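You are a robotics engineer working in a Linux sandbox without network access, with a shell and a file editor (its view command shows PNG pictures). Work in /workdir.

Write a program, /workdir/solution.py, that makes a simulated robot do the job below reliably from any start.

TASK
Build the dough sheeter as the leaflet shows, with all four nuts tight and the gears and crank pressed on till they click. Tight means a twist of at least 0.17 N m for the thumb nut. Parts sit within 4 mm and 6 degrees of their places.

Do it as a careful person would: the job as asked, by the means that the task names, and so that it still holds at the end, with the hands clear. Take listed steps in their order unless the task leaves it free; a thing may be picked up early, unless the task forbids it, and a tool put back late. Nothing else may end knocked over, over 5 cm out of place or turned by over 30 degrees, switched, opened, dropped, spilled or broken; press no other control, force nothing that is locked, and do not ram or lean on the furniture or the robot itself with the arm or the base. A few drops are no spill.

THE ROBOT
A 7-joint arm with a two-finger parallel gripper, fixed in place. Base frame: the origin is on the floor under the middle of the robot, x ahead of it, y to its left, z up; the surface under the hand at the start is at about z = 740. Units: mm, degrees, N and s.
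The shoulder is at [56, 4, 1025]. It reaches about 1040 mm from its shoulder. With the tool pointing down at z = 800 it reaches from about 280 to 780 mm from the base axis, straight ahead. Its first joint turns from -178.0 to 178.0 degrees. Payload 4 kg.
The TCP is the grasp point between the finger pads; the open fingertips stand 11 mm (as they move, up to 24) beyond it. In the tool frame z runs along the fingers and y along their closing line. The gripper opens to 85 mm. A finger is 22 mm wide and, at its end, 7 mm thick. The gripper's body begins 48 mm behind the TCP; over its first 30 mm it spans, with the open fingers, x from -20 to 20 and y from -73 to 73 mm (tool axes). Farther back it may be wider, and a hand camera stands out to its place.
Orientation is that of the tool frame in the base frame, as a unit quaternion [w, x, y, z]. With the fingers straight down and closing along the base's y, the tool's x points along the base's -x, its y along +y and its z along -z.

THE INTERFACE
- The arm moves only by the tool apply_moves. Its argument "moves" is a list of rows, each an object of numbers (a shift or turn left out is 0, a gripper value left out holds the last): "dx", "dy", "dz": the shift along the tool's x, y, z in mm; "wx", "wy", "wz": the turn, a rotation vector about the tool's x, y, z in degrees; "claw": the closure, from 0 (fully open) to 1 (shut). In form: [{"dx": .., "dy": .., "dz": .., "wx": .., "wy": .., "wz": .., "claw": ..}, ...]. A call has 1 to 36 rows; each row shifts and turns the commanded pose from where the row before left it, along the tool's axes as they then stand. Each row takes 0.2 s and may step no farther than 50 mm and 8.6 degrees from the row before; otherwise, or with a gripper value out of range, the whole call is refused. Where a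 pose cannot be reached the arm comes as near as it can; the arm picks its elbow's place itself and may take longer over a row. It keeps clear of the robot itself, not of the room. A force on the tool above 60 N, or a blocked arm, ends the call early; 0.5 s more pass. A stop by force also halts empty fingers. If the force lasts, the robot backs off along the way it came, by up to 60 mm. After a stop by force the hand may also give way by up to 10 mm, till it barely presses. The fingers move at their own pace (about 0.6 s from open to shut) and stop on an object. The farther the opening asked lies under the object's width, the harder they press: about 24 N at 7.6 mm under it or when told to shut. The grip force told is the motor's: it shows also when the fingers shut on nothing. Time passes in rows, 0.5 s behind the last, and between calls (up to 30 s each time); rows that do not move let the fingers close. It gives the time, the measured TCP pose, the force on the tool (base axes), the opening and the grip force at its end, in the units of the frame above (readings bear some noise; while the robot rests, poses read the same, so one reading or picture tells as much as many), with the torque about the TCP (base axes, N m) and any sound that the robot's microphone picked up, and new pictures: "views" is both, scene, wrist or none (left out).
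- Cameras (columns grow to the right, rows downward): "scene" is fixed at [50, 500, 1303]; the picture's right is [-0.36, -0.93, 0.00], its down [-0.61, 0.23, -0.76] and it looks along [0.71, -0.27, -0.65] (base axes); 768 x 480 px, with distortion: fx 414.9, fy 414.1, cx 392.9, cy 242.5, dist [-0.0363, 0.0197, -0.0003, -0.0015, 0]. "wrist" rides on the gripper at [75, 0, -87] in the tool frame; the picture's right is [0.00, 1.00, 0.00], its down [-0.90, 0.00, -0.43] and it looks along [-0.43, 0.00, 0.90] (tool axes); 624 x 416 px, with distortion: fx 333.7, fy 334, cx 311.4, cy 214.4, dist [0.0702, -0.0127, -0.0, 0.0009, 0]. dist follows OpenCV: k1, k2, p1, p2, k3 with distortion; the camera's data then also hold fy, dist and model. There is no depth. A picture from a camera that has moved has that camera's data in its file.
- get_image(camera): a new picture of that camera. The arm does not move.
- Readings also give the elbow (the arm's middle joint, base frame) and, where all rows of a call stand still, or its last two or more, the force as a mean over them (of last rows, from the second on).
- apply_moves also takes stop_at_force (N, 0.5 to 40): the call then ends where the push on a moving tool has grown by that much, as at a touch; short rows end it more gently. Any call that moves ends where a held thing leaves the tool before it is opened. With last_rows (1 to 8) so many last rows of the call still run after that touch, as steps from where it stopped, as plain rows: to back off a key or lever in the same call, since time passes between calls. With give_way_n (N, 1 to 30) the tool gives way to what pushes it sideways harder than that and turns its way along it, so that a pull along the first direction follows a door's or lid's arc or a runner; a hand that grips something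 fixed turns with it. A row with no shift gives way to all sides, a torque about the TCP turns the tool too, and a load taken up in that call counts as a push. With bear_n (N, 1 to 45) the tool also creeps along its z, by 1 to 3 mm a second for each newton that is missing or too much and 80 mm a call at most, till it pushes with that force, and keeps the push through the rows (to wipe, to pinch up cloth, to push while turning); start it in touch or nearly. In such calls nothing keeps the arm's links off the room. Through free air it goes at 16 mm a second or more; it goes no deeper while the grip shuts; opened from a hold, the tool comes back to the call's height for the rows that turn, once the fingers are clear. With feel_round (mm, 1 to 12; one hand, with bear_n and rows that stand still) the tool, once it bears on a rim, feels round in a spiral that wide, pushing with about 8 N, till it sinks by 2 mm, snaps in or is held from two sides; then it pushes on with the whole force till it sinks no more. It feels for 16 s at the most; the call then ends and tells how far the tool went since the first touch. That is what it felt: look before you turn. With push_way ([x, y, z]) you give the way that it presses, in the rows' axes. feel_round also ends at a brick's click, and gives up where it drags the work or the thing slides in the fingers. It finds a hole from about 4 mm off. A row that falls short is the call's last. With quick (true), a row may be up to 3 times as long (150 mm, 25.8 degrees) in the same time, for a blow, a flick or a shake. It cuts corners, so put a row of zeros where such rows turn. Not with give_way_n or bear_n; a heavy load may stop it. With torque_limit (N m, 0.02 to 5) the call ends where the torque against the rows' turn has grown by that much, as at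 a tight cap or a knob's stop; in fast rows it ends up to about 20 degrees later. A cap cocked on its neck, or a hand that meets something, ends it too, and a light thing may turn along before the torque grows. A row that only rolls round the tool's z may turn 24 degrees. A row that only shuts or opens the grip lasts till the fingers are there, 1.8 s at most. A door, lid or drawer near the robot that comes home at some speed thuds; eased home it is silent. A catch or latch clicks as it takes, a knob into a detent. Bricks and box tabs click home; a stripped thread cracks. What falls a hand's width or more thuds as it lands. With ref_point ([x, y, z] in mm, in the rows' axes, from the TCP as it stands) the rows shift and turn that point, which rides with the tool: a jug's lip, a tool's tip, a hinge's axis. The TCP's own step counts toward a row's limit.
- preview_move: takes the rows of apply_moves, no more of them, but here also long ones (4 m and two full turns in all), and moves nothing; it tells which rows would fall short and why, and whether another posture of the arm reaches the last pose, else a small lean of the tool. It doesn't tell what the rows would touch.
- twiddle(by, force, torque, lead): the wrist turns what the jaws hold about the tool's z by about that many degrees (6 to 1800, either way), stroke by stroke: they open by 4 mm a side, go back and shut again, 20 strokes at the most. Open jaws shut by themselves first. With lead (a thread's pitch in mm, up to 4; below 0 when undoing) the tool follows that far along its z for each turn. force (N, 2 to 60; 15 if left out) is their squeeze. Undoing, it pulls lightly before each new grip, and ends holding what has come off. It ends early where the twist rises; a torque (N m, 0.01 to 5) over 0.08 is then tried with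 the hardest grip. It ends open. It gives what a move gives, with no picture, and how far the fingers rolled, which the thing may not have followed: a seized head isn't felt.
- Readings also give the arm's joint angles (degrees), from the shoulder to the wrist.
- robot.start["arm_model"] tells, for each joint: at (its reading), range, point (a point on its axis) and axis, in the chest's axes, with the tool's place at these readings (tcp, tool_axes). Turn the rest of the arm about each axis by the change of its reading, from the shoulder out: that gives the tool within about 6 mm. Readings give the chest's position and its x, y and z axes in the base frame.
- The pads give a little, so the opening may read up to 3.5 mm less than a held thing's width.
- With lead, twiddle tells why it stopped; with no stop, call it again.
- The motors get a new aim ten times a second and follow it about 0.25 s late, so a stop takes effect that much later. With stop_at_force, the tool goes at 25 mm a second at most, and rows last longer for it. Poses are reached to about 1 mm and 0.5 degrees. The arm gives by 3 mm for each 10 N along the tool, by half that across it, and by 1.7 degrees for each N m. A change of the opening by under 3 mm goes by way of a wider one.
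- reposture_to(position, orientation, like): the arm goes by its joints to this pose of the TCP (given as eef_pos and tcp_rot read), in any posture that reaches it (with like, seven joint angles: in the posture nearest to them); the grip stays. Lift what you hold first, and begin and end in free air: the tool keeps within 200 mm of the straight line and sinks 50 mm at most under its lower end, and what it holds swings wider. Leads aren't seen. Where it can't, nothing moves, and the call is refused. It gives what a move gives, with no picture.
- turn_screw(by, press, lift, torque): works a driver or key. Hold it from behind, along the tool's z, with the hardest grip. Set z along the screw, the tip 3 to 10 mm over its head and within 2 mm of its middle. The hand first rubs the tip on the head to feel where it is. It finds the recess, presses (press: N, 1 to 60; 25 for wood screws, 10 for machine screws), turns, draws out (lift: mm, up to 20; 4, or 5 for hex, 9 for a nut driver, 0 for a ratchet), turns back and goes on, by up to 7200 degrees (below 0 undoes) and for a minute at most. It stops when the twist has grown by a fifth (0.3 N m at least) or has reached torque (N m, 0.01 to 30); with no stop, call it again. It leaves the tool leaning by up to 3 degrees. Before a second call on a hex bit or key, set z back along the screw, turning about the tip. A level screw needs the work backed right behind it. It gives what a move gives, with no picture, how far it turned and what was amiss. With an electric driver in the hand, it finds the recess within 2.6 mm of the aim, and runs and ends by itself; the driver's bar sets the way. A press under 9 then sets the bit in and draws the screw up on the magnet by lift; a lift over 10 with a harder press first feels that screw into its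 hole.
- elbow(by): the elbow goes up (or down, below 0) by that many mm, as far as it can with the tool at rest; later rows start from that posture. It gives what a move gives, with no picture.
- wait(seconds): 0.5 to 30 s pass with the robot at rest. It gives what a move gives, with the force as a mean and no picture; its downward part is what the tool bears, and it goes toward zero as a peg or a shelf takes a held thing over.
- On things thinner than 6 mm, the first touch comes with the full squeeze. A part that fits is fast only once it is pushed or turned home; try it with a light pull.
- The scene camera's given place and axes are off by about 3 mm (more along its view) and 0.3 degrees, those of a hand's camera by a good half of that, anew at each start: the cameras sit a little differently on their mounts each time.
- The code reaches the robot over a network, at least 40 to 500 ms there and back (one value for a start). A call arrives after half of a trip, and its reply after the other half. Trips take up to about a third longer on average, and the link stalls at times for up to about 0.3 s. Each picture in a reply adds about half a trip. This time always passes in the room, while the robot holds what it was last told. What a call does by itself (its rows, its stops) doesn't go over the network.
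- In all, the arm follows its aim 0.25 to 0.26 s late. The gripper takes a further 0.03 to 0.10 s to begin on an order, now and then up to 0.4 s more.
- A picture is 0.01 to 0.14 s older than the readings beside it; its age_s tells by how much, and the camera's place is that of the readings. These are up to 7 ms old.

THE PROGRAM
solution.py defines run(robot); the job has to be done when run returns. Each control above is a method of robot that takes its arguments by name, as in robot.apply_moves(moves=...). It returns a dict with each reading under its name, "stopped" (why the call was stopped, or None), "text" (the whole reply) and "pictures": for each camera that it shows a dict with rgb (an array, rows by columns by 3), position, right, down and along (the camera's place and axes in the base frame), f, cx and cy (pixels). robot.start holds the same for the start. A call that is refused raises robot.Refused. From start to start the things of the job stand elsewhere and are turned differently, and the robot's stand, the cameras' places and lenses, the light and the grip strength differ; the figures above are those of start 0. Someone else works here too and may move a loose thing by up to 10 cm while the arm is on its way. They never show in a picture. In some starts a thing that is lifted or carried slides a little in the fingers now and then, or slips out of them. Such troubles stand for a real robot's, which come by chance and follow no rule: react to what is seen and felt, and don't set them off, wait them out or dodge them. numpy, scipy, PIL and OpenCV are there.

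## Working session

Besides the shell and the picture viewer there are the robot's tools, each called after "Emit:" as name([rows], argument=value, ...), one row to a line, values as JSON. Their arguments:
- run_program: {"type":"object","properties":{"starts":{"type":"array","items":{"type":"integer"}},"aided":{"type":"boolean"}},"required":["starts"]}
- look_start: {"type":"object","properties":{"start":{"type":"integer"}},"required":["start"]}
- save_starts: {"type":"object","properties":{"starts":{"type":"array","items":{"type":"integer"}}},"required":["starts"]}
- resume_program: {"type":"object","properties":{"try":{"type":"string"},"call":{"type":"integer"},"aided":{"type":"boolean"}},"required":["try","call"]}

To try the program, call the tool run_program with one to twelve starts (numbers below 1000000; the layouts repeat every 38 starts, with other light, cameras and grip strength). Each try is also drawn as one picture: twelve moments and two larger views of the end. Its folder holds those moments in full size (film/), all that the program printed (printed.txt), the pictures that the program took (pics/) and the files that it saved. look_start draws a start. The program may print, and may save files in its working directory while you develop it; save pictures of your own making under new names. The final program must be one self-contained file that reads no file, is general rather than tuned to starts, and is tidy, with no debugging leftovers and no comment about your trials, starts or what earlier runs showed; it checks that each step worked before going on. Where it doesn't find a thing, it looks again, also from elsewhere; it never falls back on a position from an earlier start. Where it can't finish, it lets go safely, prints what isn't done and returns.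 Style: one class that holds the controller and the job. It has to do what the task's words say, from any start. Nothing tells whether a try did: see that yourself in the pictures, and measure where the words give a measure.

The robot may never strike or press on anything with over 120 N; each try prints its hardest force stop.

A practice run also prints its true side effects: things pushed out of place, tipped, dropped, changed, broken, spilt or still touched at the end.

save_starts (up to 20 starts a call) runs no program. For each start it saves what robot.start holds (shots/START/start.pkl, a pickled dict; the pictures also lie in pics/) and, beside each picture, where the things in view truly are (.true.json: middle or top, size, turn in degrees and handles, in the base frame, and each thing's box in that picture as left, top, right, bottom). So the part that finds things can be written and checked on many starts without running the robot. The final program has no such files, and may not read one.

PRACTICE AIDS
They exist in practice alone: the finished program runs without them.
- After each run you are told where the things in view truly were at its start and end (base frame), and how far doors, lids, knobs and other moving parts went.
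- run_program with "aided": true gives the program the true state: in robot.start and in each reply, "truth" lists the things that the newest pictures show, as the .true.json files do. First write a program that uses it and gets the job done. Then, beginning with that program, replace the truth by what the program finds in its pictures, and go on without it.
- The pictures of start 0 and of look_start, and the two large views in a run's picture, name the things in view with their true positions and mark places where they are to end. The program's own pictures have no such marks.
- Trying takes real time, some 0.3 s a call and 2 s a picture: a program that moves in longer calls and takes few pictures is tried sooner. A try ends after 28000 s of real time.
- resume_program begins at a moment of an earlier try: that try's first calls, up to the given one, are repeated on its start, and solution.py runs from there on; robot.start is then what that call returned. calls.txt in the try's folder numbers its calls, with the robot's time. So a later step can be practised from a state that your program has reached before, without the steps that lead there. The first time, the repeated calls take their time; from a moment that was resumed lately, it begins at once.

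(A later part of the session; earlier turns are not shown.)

View /workdir/tmp/a.png

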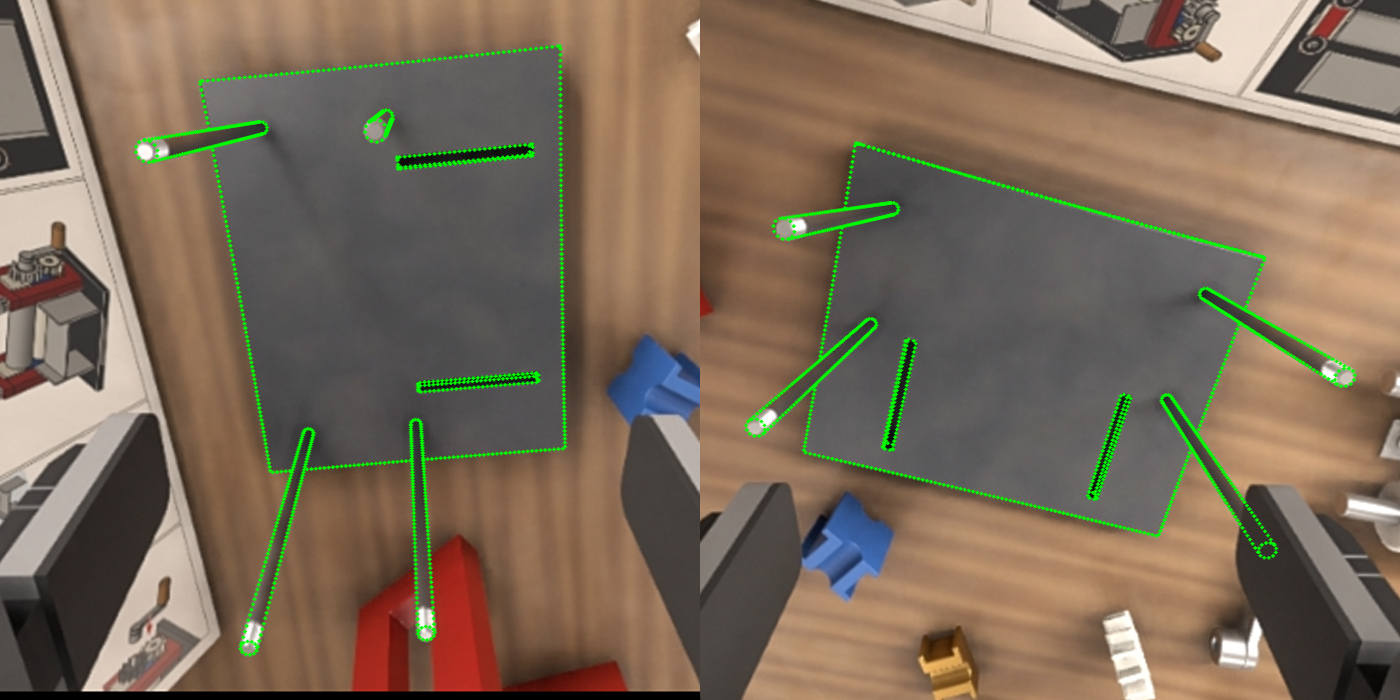

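```bash
cd /workdir && ls -la . src tmp runs | head -120
```

```text
.:
total 68
drwxr-xr-x  8 agent agent 4096 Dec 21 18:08 .
drwxr-xr-x 22 root  root  4096 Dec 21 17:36 ..
-rw-r--r--  1 agent agent 1241 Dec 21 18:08 dev.py
-rw-r--r--  1 agent agent  986 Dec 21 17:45 geo.py
-rw-r--r--  1 agent agent 1260 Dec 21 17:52 kin.py
-rw-r--r--  1 agent agent 2107 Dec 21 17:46 lib0.py
-rw-r--r--  1 agent agent 2152 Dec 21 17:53 lib1.py
drwxr-xr-x  2 agent agent 4096 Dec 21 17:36 pics
drwxr-xr-x 20 agent agent 4096 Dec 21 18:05 runs
drwxr-xr-x 40 agent agent 4096 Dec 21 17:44 shots
-rw-r--r--  1 agent agent 6262 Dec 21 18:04 solution.py
drwxr-xr-x  2 agent agent 4096 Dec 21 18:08 src
drwxr-xr-x  3 agent agent 4096 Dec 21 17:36 start0
drwxr-xr-x  2 agent agent 4096 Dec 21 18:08 tmp
-rw-r--r--  1 agent agent  515 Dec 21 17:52 vis.py

runs:
total 80
drwxr-xr-x 20 agent agent 4096 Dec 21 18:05 .
drwxr-xr-x  8 agent agent 4096 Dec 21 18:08 ..
drwxr-xr-x  3 agent agent 4096 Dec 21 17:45 003_start8
drwxr-xr-x  4 agent agent 4096 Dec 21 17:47 004_start8
drwxr-xr-x  4 agent agent 4096 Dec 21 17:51 005_start8
drwxr-xr-x  4 agent agent 4096 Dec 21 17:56 006_start8
drwxr-xr-x  4 agent agent 4096 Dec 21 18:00 007_start8
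drwxr-xr-x  4 agent agent 4096 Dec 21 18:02 008_start0
drwxr-xr-x  4 agent agent 4096 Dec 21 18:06 009_start0
drwxr-xr-x  4 agent agent 4096 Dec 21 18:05 009_start11
drwxr-xr-x  4 agent agent 4096 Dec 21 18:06 009_start12
drwxr-xr-x  4 agent agent 4096 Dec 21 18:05 009_start13
drwxr-xr-x  4 agent agent 4096 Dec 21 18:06 009_start14
drwxr-xr-x  4 agent agent 4096 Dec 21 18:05 009_start2
drwxr-xr-x  4 agent agent 4096 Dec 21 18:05 009_start26
drwxr-xr-x  4 agent agent 4096 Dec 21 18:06 009_start29
drwxr-xr-x  4 agent agent 4096 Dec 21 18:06 009_start31
drwxr-xr-x  4 agent agent 4096 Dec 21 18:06 009_start35
drwxr-xr-x  4 agent agent 4096 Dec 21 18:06 009_start4
drwxr-xr-x  4 agent agent 4096 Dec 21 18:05 009_start5

src:
total 16
drwxr-xr-x 2 agent agent 4096 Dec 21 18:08 .
drwxr-xr-x 8 agent agent 4096 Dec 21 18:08 ..
-rw-r--r-- 1 agent agent 7398 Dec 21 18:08 a_geom.py

tmp:
total 27184
drwxr-xr-x 2 agent agent    4096 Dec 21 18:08 .
drwxr-xr-x 8 agent agent    4096 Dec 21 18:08 ..
-rw-r--r-- 1 agent agent  961463 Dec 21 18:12 a.png
-rw-r--r-- 1 agent agent 2316504 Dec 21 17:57 b.png
-rw-r--r-- 1 agent agent    3469 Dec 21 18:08 dims.py
-rw-r--r-- 1 agent agent 1474789 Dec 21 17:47 leaf0.png
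-rw-r--r-- 1 agent agent 1064544 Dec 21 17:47 leaf12.png
-rw-r--r-- 1 agent agent 1496161 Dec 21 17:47 leaf4.png
-rw-r--r-- 1 agent agent 1489552 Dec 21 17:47 leaf8.png
-rw-r--r-- 1 agent agent 1233368 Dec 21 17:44 s0.png
-rw-r--r-- 1 agent agent 2836547 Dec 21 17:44 sc0.png
-rw-r--r-- 1 agent agent 2803221 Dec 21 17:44 sc12.png
-rw-r--r-- 1 agent agent 2766795 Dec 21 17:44 sc18.png
-rw-r--r-- 1 agent agent 2830820 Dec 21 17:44 sc24.png
-rw-r--r-- 1 agent agent 2821245 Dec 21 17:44 sc30.png
-rw-r--r-- 1 agent agent  941254 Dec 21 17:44 sc36.png
-rw-r--r-- 1 agent agent 2756146 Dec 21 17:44 sc6.png
-rw-r--r-- 1 agent agent    3976 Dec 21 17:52 t.py
```

```bash
cd /workdir && cat src/a_geom.py dev.py kin.py lib0.py lib1.py
```

```text
def unit(v):
    v = np.asarray(v, float)
    return v / np.linalg.norm(v, axis=-1, keepdims=True)


def pose(shift=(0, 0, 0), turn=(0, 0, 0)):
    """4 x 4 pose from a shift and a rotation vector in degrees."""
    T = np.eye(4)
    T[:3, :3] = cv2.Rodrigues(np.radians(np.asarray(turn, float)))[0]
    T[:3, 3] = shift
    return T


def at(x=0.0, y=0.0, z=0.0, yaw=0.0):
    return pose((x, y, z), (0, 0, yaw))


def frame(origin, z, y):
    """Pose whose z axis is z and whose y axis lies nearest to y."""
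    z = unit(z)
    x = unit(np.cross(y, z))
    T = np.eye(4)
    T[:3] = np.column_stack([x, np.cross(z, x), z, origin])
    return T


def inv(T):
    U = np.eye(4)
    U[:3, :3] = T[:3, :3].T
    U[:3, 3] = -T[:3, :3].T @ T[:3, 3]
    return U


def put(T, points):
    return np.asarray(points, float) @ T[:3, :3].T + T[:3, 3]


def turn_of(T):
    return Rotation.from_matrix(T[:3, :3]).as_rotvec(degrees=True)


def apart(A, B):
    """Distance and angle between two poses."""
    return np.linalg.norm(A[:3, 3] - B[:3, 3]), np.linalg.norm(turn_of(inv(A) @ B))


def prism(axis, lo, hi, corners, cut=False, radius=None):
    """Convex solid: corners run anticlockwise in the two axes that follow `axis`."""
    e = np.roll(np.eye(3), -axis, axis=0)
    ring = np.asarray(corners, float) @ e[1:]
    along = unit(np.roll(ring, -1, axis=0) - ring)
    sides = np.cross(along, e[0])
    return Item(axis=e[0], lo=lo, hi=hi, ring=ring, along=along, sides=sides, cut=cut, radius=radius,
                normals=np.vstack([sides, e[0], -e[0]]), offsets=np.r_[(sides * ring).sum(1), hi, -lo])


def box(x, y, z, cut=False):
    """Box from three ranges; a single number is a width about zero."""
    (x0, x1), (y0, y1), (z0, z1) = [(-r / 2, r / 2) if np.isscalar(r) else sorted(r) for r in (x, y, z)]
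    return prism(2, z0, z1, [(x0, y0), (x1, y0), (x1, y1), (x0, y1)], cut)


def rod(axis, lo, hi, middle, diameter, cut=False):
    n = 12 if diameter < 11 else 24
    a = (np.arange(n) - 0.5) * 2 * np.pi / n
    corners = np.c_[np.cos(a), np.sin(a)] * diameter / 2 / np.cos(np.pi / n) + middle
    return prism(axis, lo, hi, corners, cut, diameter / 2)


def depth(shape, points):
    """Signed distance, a little short of the true one, from points to a shape (below 0 inside)."""
    d = np.maximum.reduceat(points @ shape.normals.T - shape.offsets, shape.starts, axis=1)
    outer = d[:, ~shape.cut].min(1)
    return np.maximum(outer, -d[:, shape.cut].min(1)) if shape.cut.any() else outer


def shadowed(shape, points, eye):
    """Which points the shape hides from the eye."""
    gap = shape.offsets + shape.slack - points @ shape.normals.T
    rate = (eye - points) @ shape.normals.T
    t = gap / np.where(np.abs(rate) < 1e-9, 1e-9, rate)
    enter = np.maximum.reduceat(np.where(rate < -1e-9, t, 0), shape.starts, axis=1).clip(0)
    leave = np.minimum.reduceat(np.where(rate >= -1e-9, t, 1), shape.starts, axis=1).clip(None, 1)
    hit = (enter < leave)[:, ~shape.cut]
    for j in np.flatnonzero(shape.cut):
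        hit &= (enter[:, ~shape.cut] < enter[:, j:j + 1]) | (leave[:, ~shape.cut] > leave[:, j:j + 1])
    return hit.any(1)


def spread(a, b, step):
    n = max(1, round(np.linalg.norm(b - a) / step))
    return a + (np.arange(n)[:, None] + 0.5) / n * (b - a)


def build(solids, step=2.5):
    """Shape from solids and cuts, with points along its sharp edges and points on its skin."""
    counts = [len(s.offsets) for s in solids]
    cut = np.array([s.cut for s in solids])
    shape = Item(normals=np.vstack([s.normals for s in solids]), offsets=np.concatenate([s.offsets for s in solids]),
                 starts=np.cumsum([0] + counts[:-1]), cut=cut, slack=np.repeat(np.where(cut, 0.15, -0.15), counts),
                 round=[s for s in solids if s.radius and not s.cut])
    lines = []
    for s in solids:
        for i, (a, b) in enumerate(zip(s.ring, np.roll(s.ring, -1, axis=0))):
            for h in (s.lo, s.hi):
                rim = spread(a, b, 1e3 if s.radius else step) + h * s.axis
                lines.append((rim, s.along[i], s.axis, s.sides[i]))
            foot, u, v = ((a + b) / 2, s.sides[i], s.along[i]) if s.radius else (a, s.along[i], -s.along[i - 1])
            if not s.radius or i % 3 == 0:
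                lines.append((spread(foot + s.lo * s.axis, foot + s.hi * s.axis, step), s.axis, u, v))
    points = np.vstack([line[0] for line in lines])
    way, u, v = [np.vstack([np.tile(line[k], (len(line[0]), 1)) for line in lines]) for k in (1, 2, 3)]
    inside = sum(depth(shape, points + 0.1 * (i * u + j * v)) < 0 for i in (1, -1) for j in (1, -1))
    first = np.zeros(len(points), bool)
    first[np.unique(points.round(1), axis=0, return_index=True)[1]] = True
    sharp = (inside % 2 == 1) & first
    shape.points, shape.ways, shape.skin = points[sharp], way[sharp], points[(inside > 0) & (inside < 3) & first]
    shape.low, shape.high = shape.skin.min(0), shape.skin.max(0)
    shape.middle = (shape.low + shape.high) / 2
    shape.radius = np.linalg.norm(shape.skin - shape.middle, axis=1).max()
    shape.step = step
    return shape


def outline(shape, eye):
    """Points and directions of the edges and round outlines that the shape shows to the eye."""
    points, ways = [shape.points], [shape.ways]
    for s in shape.round:
        middle = s.ring.mean(0)
        out = eye - middle - s.axis * (eye @ s.axis)
        c = s.radius / max(np.linalg.norm(out), 1e-6)
        for side in (1, -1) if c < 1 else ():
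            foot = middle + s.radius * (c * unit(out) + side * np.sqrt(1 - c * c) * np.cross(s.axis, unit(out)))
            points.append(spread(foot + s.lo * s.axis, foot + s.hi * s.axis, shape.step))
            ways.append(np.tile(s.axis, (len(points[-1]), 1)))
    points, ways = np.vstack(points), np.vstack(ways)
    seen = ~shadowed(shape, points, eye)
    return points[seen], ways[seen]


def project(view, q):
    """Pixels of points given in the camera's frame."""
    z = np.maximum(q[..., 2], 1.0)
    x, y = (q[..., 0] / z).clip(-1.6, 1.6), (q[..., 1] / z).clip(-1.6, 1.6)
    k1, k2, p1, p2, k3 = view.dist
    r = x * x + y * y
    s = 1 + r * (k1 + r * (k2 + r * k3))
    return np.stack([view.K[0, 0] * (x * s + 2 * p1 * x * y + p2 * (r + 2 * x * x)) + view.K[0, 2],
                     view.K[1, 1] * (y * s + p1 * (r + 2 * y * y) + 2 * p2 * x * y) + view.K[1, 2]], -1)


def sample(image, uv):
    """Image values at pixel positions given as an array of rows by columns by two."""
    return cv2.remap(image, uv.astype(np.float32), None, cv2.INTER_LINEAR)


def trace(view, uv, normal, reach):
    """Offset along the normal, and contrast, of the picture's best edge near each pixel."""
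    s = np.arange(-reach - 1.5, reach + 1.6, 0.5)
    line = uv[:, None] + s[:, None] * normal[:, None]
    side = (normal[:, ::-1] * (1, -1))[:, None]
    profile = sum(sample(view.rgb, line + k * side) for k in (-1, 0, 1)) / 3
    slope = np.linalg.norm(profile[:, 3:] - profile[:, :-3], axis=2)
    s = s[1:-2] + 0.25
    peak = (slope[:, 1:-1] >= slope[:, 2:]) & (slope[:, 1:-1] > slope[:, :-2])
    merit = peak * np.sqrt(slope[:, 1:-1]) * np.exp(-0.7 * (s[1:-1] / reach) ** 2)
    k = merit.argmax(1) + 1
    a, b, c = [slope[np.arange(len(k)), k + j] for j in (-1, 0, 1)]
    return s[k] + (0.25 * (a - c) / np.minimum(a - 2 * b + c, -1e-6)).clip(-0.3, 0.3), b * (merit.max(1) > 0)
import numpy as np, cv2, json, pickle, glob, time
from types import SimpleNamespace as Item
from scipy.spatial.transform import Rotation
from PIL import Image
exec(open('/workdir/src/a_geom.py').read())
def mkview(c):
    T=np.eye(4);T[:3]=np.column_stack([c['right'],c['down'],c['along'],c['position']]);T[:3,:3]=Rotation.from_matrix(T[:3,:3]).as_matrix()
    return Item(rgb=c['rgb'].astype(np.float32),raw=c['rgb'],K=np.array([[c['f'],0,c['cx']],[0,c['fy'],c['cy']],[0,0,1.]]),dist=np.array(c['dist'],float),given=T)
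def loadpic(f):
    c=json.load(open(f[:-3]+'json'));c['rgb']=np.array(Image.open(f).convert('RGB'));return c
def sheet(ims,cols,path):
    ims=list(ims)
    while len(ims)%cols: ims.append(np.zeros_like(ims[0]))
    Image.fromarray(np.vstack([np.hstack(ims[i:i+cols]) for i in range(0,len(ims),cols)])).save(path)
def overlay(v,shape,C,size=500,pad=1.15,col=(0,255,0)):
    P,_=outline(shape,inv(C)[:3,3]);uv=project(v,put(C,P));lo,hi=uv.min(0),uv.max(0);m=(lo+hi)/2;s=size/((hi-lo).max()*pad)
    M=np.array([[s,0,size/2-s*m[0]],[0,s,size/2-s*m[1]]]);im=cv2.warpAffine(v.raw,M,(size,size),flags=cv2.INTER_CUBIC)
    for p in uv*s+M[:,2]: cv2.circle(im,(int(p[0]*16),int(p[1]*16)),20,col,-1,cv2.LINE_AA,4)
    return im
class Kin:
    def __init__(s,start):
        m=start['arm_model']; A=np.array(start['chest axes'],float).T; c=np.array(start['chest position'],float)
        s.at=np.array(m['at']); s.lim=np.array(m['range'])[:,1]
        s.pt=np.array(m['point'])@A.T+c; ax=np.array(m['axis'])@A.T; s.ax=ax/np.linalg.norm(ax,axis=1)[:,None]
        s.p0=A@np.array(m['tcp'])+c; s.R0=Rot.from_matrix(A@np.array(m['tool_axes']).T).as_matrix()
        s.K=np.array([[[0,-z,y],[z,0,-x],[-y,x,0]] for x,y,z in s.ax]); s.K2=s.K@s.K
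    def fk(s,q):
        a=np.radians(q-s.at); E=np.eye(3)+np.sin(a)[:,None,None]*s.K+(1-np.cos(a))[:,None,None]*s.K2
        R=np.eye(3); t=np.zeros(3); P=np.empty((7,3)); A=np.empty((7,3))
        for i in range(7):
            P[i]=R@s.pt[i]+t; A[i]=R@s.ax[i]; R=R@E[i]; t=P[i]-R@s.pt[i]
        return R@s.p0+t,R@s.R0,P,A
    def ik(s,p,R,q,fix=2,n=30):
        q=np.array(q,float); free=[i for i in range(7) if i!=fix]
        for _ in range(n):
            pc,Rc,P,A=s.fk(q); e=np.r_[p-pc,300*cv2.Rodrigues(R@Rc.T)[0].ravel()]
            if e@e<0.01: return q
            J=np.r_[np.cross(A,pc-P).T,300*A.T][:,free]
            d=np.degrees(J.T@np.linalg.solve(J@J.T+25*np.eye(6),e)); q[free]+=d*min(1,25/np.abs(d).max())
        return None
import numpy as np, cv2, pickle, time
from scipy.spatial.transform import Rotation as Rot
CAM_P=np.array([75.,0,-87]); CAM_R=np.array([[0,1.,0],[-0.9029,0,-0.4298],[-0.4298,0,0.9029]])
def quatR(q): return Rot.from_quat([q[1],q[2],q[3],q[0]]).as_matrix()
def down(yaw):
    c,s=np.cos(np.radians(yaw)),np.sin(np.radians(yaw))
    return np.array([[-c,-s,0],[-s,c,0],[0,0,-1.]])
class Arm:
    def __init__(s,robot):
        s.r=robot; s.o=robot.start; s.sync(); s.n=0
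    def sync(s):
        s.p=np.array(s.o['eef_pos'],float); s.R=quatR(s.o['tcp_rot'])
    def rows(s,p,R,step=45,ang=8,claw=None):
        p=np.array(p,float); rv=Rot.from_matrix(s.R.T@R).as_rotvec(degrees=True)
        n=int(max(1,np.ceil(np.linalg.norm(p-s.p)/step),np.ceil(np.linalg.norm(rv)/ang)))
        d=(p-s.p)/n; out=[]; Rc=s.R.copy(); dR=Rot.from_rotvec(rv/n,degrees=True).as_matrix()
        for i in range(n):
            t=Rc.T@d; w=rv/n
            row=dict(dx=t[0],dy=t[1],dz=t[2],wx=w[0],wy=w[1],wz=w[2])
            if claw is not None: row['claw']=claw
            out.append({k:float(v) for k,v in row.items()}); Rc=Rc@dR
        s.p=p; s.R=R.copy()
        return out
    def go(s,p,R=None,step=45,ang=8,claw=None,still=0,**kw):
        R=s.R if R is None else R
        rows=s.rows(p,R,step,ang,claw)+[{'dx':0.}]*still
        while rows:
            k=dict(kw)
            if len(rows)>36: k.pop('views',None)
            s.o=s.r.apply_moves(moves=rows[:36],**k); rows=rows[36:]
            if s.o['stopped']: print('STOP',s.o['stopped']); break
        e=np.array(s.o['eef_pos'])-s.p; er=Rot.from_matrix(quatR(s.o['tcp_rot'])@s.R.T).as_rotvec(degrees=True)
        print('go',s.p.round(1),'err',e.round(2),er.round(2),'F',s.o['force'],'w',s.o['gripper_width'],'t',s.o['time'],'q',s.o['joint angles'])
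        return s.o
    def campose(s,target,along,dist,dn=(0,0,1)):
        a=np.array(along,float);a/=np.linalg.norm(a); d=np.array(dn,float); d-=a*(a@d); d/=np.linalg.norm(d); r=np.cross(d,a)
        R=np.array([r,d,a]).T@CAM_R; R=Rot.from_matrix(R).as_matrix()
        return np.array(target)-a*dist-R@CAM_P,R
class Arm2(Arm):
    def __init__(s,robot):
        super().__init__(robot); s.k=Kin(robot.start); s.log=[]
    def q(s): return np.array(s.o['joint angles'])
    def margin(s,q):
        return min((s.k.lim-np.abs(q)).min(),(q[3]-15))
    def posture(s,p,R,q7=None):
        w=p-309*R[:,2]; az=np.degrees(np.arctan2(w[1],w[0]-60)); best=None
        for q3 in (0,-25,25,-50,50):
            for sg in (1,):
                q=np.array([az+q3*0.5,35,q3,90,0,55,0.])
                R0=s.k.fk(q)[1]; q[6]=np.degrees(np.arctan2((R0.T@R)[1,0],(R0.T@R)[0,0]))*-1
                q=s.k.ik(p,R,q)
                if q is None: continue
                q=(q+180)%360-180; m=s.margin(q); c=abs(q3)*0.1+max(0,25-m)
                if m>2 and (best is None or c<best[0]): best=(c,q)
        return None if best is None else best[1]
    def go(s,p,R=None,**kw):
        o=super().go(p,R,**kw)
        if np.linalg.norm(np.array(o['eef_pos'])-s.p)>4 or o['stopped']: print('RESYNC',o['text']); s.sync()
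        return o
    def fly(s,p,R,up=1000):
        p=np.array(p,float)
        if s.posture(p,R) is None: print('unreachable',p); return False
        if s.p[2]<up: s.go([s.p[0],s.p[1],up])
        h=np.array([p[0],p[1],max(up,p[2])]); q=s.posture(h,R)
        if q is None: print('unreachable high',p); return False
        x,y,z,w=Rot.from_matrix(R).as_quat()
        t=time.time(); t0=s.o['time']; q0=s.q()
        s.o=s.r.reposture_to(position=[float(v) for v in h],orientation=[float(v) for v in(w,x,y,z)],like=[float(v) for v in q])
        print('repost',q.round(),s.q().round(),'dq',np.abs(q-q0).max().round(),'dt',round(s.o['time']-t0,1),'real',round(time.time()-t,1),(np.array(s.o['eef_pos'])-h).round(1))
        s.p=h; s.R=R.copy(); return True
    def view(s,t,az,pitch,dist,up=1000):
        c,n=np.cos(np.radians(az)),np.sin(np.radians(az));cp,sp=np.cos(np.radians(pitch)),np.sin(np.radians(pitch))
        p,R=s.campose(t,(c*cp,n*cp,-sp),dist,dn=(c*sp,n*sp,cp))
        if not s.fly(p,R,up): return
        t0=time.time();o=s.go(p,R,views='wrist',still=2); print('real',round(time.time()-t0,1))
        s.log.append((t,o['pictures']['wrist']))
```

View /workdir/start0/pics/000_scene.png

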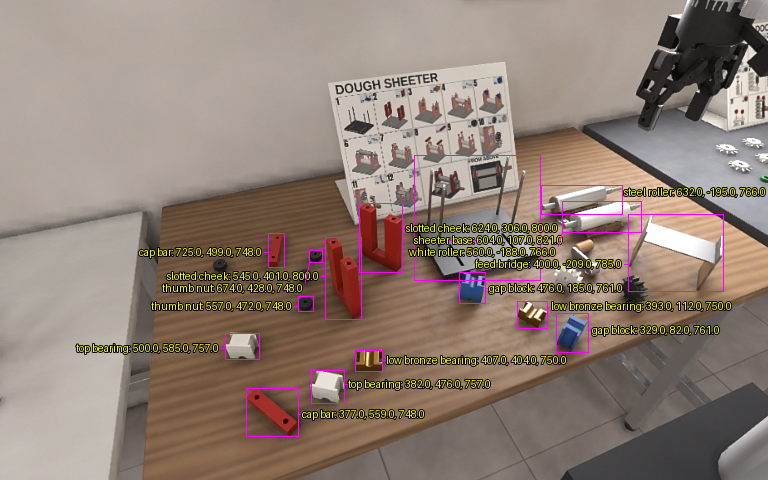

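```bash
cd /workdir && cat tmp/dims.py vis.py geo.py; cat shots/8/pics/*scene*.true.json | head -c 3500; ls shots/8 shots/8/pics runs/009_start0 runs/009_start0/pics
```

```text
exec(open('/workdir/dev.py').read())
# joint fit: camera mount + poses + dimensions
def H(h,seats,d): return [box(d['t'],d['l'],(0,h))]+[box(d['g'],(s*d['web']/2,s*d['l']/2),(0,h),True) for s in(1,-1)]+[rod(0,-d['t']/2,d['t']/2,(0,z),d['seat'],True) for z in seats]
M={
'base':(dict(L=210,W=166,h=12,rx=81,ry0=0,ry1=60,rd=7,top=162,sx=60,sw=6,s0=-70,s1=-4),lambda d:[box(d['L'],d['W'],(0,d['h']))]+[rod(2,d['h'],d['top'],(s*d['rx'],y),d['rd']) for s in(1,-1) for y in(d['ry0'],d['ry1'])]+[box((s*d['sx']-d['sw']/2,s*d['sx']+d['sw']/2),(d['s0'],d['s1']),(d['h']-8,d['h']),True) for s in(1,-1)]),
}
def fingers(v,uv): return (uv[:,1]>255)&((uv[:,0]<205)|(uv[:,0]>420))|(uv[:,0]<6)|(uv[:,1]<6)|(uv[:,0]>617)|(uv[:,1]>409)
def joint(items,dims,make,free,reaches=(6,4,3,2,2,1.5,1.5),mount0=None,fitmount=True,verbose=True):
    # items: list of (T0,[views],group)
    G=1+max(g for _,_,g in items); d0=dict(dims)
    x=np.r_[np.zeros(6*G),np.zeros(4*len(items)),[dims[k] for k in free]]
    if mount0 is not None: x[:6]=mount0
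    xp=x.copy();sig=np.r_[np.tile([3,3,3,.3,.3,.3] if fitmount else [1e-4]*6,G),np.tile([9,9,.01,9],len(items)),[5]*len(free)]
    def C(x,i,v):
        T0,_,g=items[i];m=x[6*g:6*g+6];p=x[6*G+4*i:6*G+4*i+4]
        return inv(v.given@pose(m[:3],m[3:]))@at(*p[:3])@T0@at(yaw=p[3])
    def D(x): return {**d0,**dict(zip(free,x[len(x)-len(free):]))}
    for reach in reaches:
        sh=build(make(D(x)));alt=[]
        for k in free:
            d=D(x);d[k]+=0.02;s2=build(make(d));alt.append(s2)
        A=[];B=[]
        for i,(T0,vs,g) in enumerate(items):
            for v in vs:
                c=C(x,i,v);eye=inv(c)[:3,3];P,W=outline(sh,eye);uv=project(v,put(c,P));ok=~fingers(v,uv);P,W,uv=P[ok],W[ok],uv[ok]
                if not len(P): continue
                t=unit(project(v,put(c,P+.1*W))-uv);n=t[:,::-1]*(1,-1);off,st=trace(v,uv,n,reach)
                J=np.zeros((len(P),len(x)))
                for j in list(range(6*g,6*g+6))+list(range(6*G+4*i,6*G+4*i+4)):
                    y=x.copy();y[j]+=.01;J[:,j]=((project(v,put(C(y,i,v),P))-uv)*n).sum(1)/.01
                for j,s2 in enumerate(alt):
                    P2,_=outline(s2,eye);dd=np.linalg.norm(P[:,None]-P2[None],axis=2);k=dd.argmin(1);Q=np.where(dd.min(1)[:,None]<.06,P2[k],P)
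                    J[:,len(x)-len(free)+j]=((project(v,put(c,Q))-uv)*n).sum(1)/.02
                A.append(J);B.append(np.c_[off,st])
        A=np.vstack(A);B=np.vstack(B);dx=np.zeros(len(x))
        for it in range(5):
            r=B[:,0]-A@dx;w=(B[:,1]/25).clip(0,1)**2/(1+(r/(reach*.25))**2)
            dx=np.linalg.solve(A.T@(A*w[:,None])+np.diag(1/sig**2),A.T@(w*B[:,0])+(xp-x)/sig**2)
        x=x+dx
    if verbose: print('rms',np.sqrt((w*r*r).sum()/w.sum()).round(3),{k:round(float(v),2) for k,v in D(x).items()})
    return x,C,build(make(D(x)))
if __name__=='__main__':
    items=[];S=(0,2,5,11,13,14,26,29,31,35,12,4)
    for g,s in enumerate(S):
        b=[t for t in json.load(open(f'shots/{s}/pics/000_scene.true.json'))['things'] if t['name']=='sheeter base'][0]
        fs=sorted(glob.glob(f'runs/009_start{s}/pics/*wrist.png'))[-3:]
        items.append((at(*b['centre'][:2],740,b['yaw']),[mkview(loadpic(f)) for f in fs],g))
    d,mk=M['base'];x,C,sh=joint(items,d,mk,list(d))
    np.set_printoptions(suppress=True,precision=2);print(np.c_[x[:72].reshape(-1,6),x[72:72+48].reshape(-1,4)])
    sheet([overlay(v,sh,C(x,0,v),700) for v in items[0][1][:2]],2,'tmp/a.png')
from geo import *
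from PIL import Image, ImageDraw
def crop(c,P,half,size=480):
    uv=proj(c,P)[0]; d=np.linalg.norm(np.array(P)-c['position']); h=half*c['f']/d
    s=size/(2*h); M=np.array([[s,0,size/2-s*uv[0]],[0,s,size/2-s*uv[1]]])
    return cv2.warpAffine(c['rgb'],M,(size,size),flags=cv2.INTER_CUBIC),M
def sheet(ims,cols,path):
    ims=list(ims)
    while len(ims)%cols: ims.append(np.zeros_like(ims[0]))
    Image.fromarray(np.vstack([np.hstack(ims[i:i+cols]) for i in range(0,len(ims),cols)])).save(path)
import numpy as np, cv2, json, pickle
def ray(cam,uv):
    K=np.array([[cam['f'],0,cam['cx']],[0,cam['fy'],cam['cy']],[0,0,1.]])
    p=cv2.undistortPoints(np.array(uv,float).reshape(-1,1,2),K,np.array(cam['dist'],float)).reshape(-1,2)
    return p[:,:1]*np.array(cam['right'])+p[:,1:]*np.array(cam['down'])+np.array(cam['along'])
def onz(cam,uv,z):
    d=ray(cam,uv);o=np.array(cam['position']);return o+d*((z-o[2])/d[:,2:])
def proj(cam,P):
    R=np.array([cam['right'],cam['down'],cam['along']]);q=(np.array(P,float).reshape(-1,3)-cam['position'])@R.T
    x,y=q[:,0]/q[:,2],q[:,1]/q[:,2];k1,k2,p1,p2,k3=cam['dist'];r=x*x+y*y;s=1+k1*r+k2*r*r+k3*r**3
    return np.c_[cam['f']*(x*s+2*p1*x*y+p2*(r+2*x*x))+cam['cx'],cam['fy']*(y*s+p1*(r+2*y*y)+2*p2*x*y)+cam['cy']]
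def tri(cams,uvs):
    A=np.zeros((3,3));b=np.zeros(3)
    for c,uv in zip(cams,uvs):
        d=ray(c,uv)[0];d/=np.linalg.norm(d);M=np.eye(3)-np.outer(d,d);A+=M;b+=M@np.array(c['position'])
    return np.linalg.solve(A,b)
{"time_s": 0.0, "things": [{"name": "sheeter base", "centre": [397.0, 49.0, 821.0], "size": [210.0, 167.0, 162.0], "yaw": -95.0, "tilt": 0, "foot_top_z": [740.0, 902.0], "box": [508, 199, 622, 334]}, {"name": "slotted cheek", "centre": [567.0, 114.0, 800.0], "size": [18.0, 86.0, 120.0], "yaw": -83.0, "tilt": 0, "foot_top_z": [740.0, 860.0], "box": [468, 217, 516, 271]}, {"name": "cap bar", "centre": [700.0, 275.0, 748.0], "size": [18.0, 86.0, 16.0], "yaw": 9.0, "tilt": 0, "foot_top_z": [740.0, 756.0], "box": [386, 256, 411, 289]}, {"name": "low bronze bearing", "centre": [319.0, 433.0, 750.0], "size": [26.0, 40.0, 20.0], "yaw": 126.0, "tilt": 0, "foot_top_z": [740.0, 760.0], "box": [500, 438, 528, 459]}, {"name": "gap block", "centre": [510.0, 524.0, 761.0], "size": [26.0, 40.0, 43.0], "yaw": -131.0, "tilt": 0, "foot_top_z": [740.0, 783.0], "box": [384, 399, 403, 431]}, {"name": "top bearing", "centre": [255.0, 397.0, 757.0], "size": [26.0, 40.0, 34.0], "yaw": 79.0, "tilt": 0, "foot_top_z": [740.0, 774.0], "box": [541, 440, 577, 474]}, {"name": "slotted cheek", "centre": [529.0, 247.0, 800.0], "size": [18.0, 86.0, 120.0], "yaw": -76.0, "tilt": 0, "foot_top_z": [740.0, 860.0], "box": [449, 267, 502, 319]}, {"name": "cap bar", "centre": [503.0, 327.0, 748.0], "size": [18.0, 86.0, 16.0], "yaw": -94.0, "tilt": 0, "foot_top_z": [740.0, 756.0], "box": [439, 322, 479, 358]}, {"name": "low bronze bearing", "centre": [378.0, 247.0, 750.0], "size": [26.0, 40.0, 20.0], "yaw": -175.0, "tilt": 0, "foot_top_z": [740.0, 760.0], "box": [522, 335, 544, 361]}, {"name": "gap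 block", "centre": [254.0, 237.0, 761.0], "size": [26.0, 40.0, 43.0], "yaw": 110.0, "tilt": 0, "foot_top_z": [740.0, 783.0], "box": [581, 368, 614, 396]}, {"name": "top bearing", "centre": [514.0, 436.0, 757.0], "size": [26.0, 40.0, 34.0], "yaw": -113.0, "tilt": 0, "foot_top_z": [740.0, 774.0], "box": [411, 362, 434, 392]}, {"name": "white roller", "centre": [460.0, -288.0, 766.0], "size": [40.0, 40.0, 212.0], "yaw": -180.0, "tilt": 90, "foot_top_z": [744.0, 788.0], "box": [578, 163, 613, 206]}, {"name": "steel roller", "centre": [532.0, -295.0, 766.0], "size": [40.0, 40.0, 228.0], "yaw": 180.0, "tilt": 90, "foot_top_z": [745.0, 787.0], "box": [553, 150, 590, 195]}, {"name": "feed bridge", "centre": [337.0, -353.0, 785.0], "size": [124.0, 64.0, 90.0], "yaw": -42.0, "tilt": 0, "foot_top_z": [740.0, 830.0], "box": [623, 156, 689, 215]}, {"name": "thumb nut", "centre": [652.0, 382.0, 748.0], "size": [24.0, 24.0, 17.0], "yaw": 105.0, "tilt": 0, "foot_top_z": [740.0, 757.0], "box": [379, 309, 391, 322]}, {"name": "thumb nut", "centre": [359.0, 494.0, 748.0], "size": [24.0, 24.0, 17.0], "yaw": 5.0, "tilt": 0, "foot_top_z": [740.0, 757.0], "box": [466, 454, 482, 472]}]}runs/009_start0:
calls.txt
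film
film.png
pics
printed.txt
solution.py

runs/009_start0/pics:
000_scene.json
000_scene.png
000_wrist.json
000_wrist.png
003_wrist.json
003_wrist.png
004_wrist.json
004_wrist.png
005_wrist.json
005_wrist.png
006_wrist.json
006_wrist.png
008_wrist.json
008_wrist.png
009_wrist.json
009_wrist.png
010_wrist.json
010_wrist.png
012_wrist.json
012_wrist.png
013_wrist.json
013_wrist.png
014_wrist.json
014_wrist.png
015_wrist.json
015_wrist.png
019_wrist.json
019_wrist.png
020_wrist.json
020_wrist.png
022_wrist.json
022_wrist.png

shots/8:
pics
start.pkl

shots/8/pics:
000_scene.json
000_scene.png
000_scene.true.json
000_wrist.json
000_wrist.png
000_wrist.true.json
```

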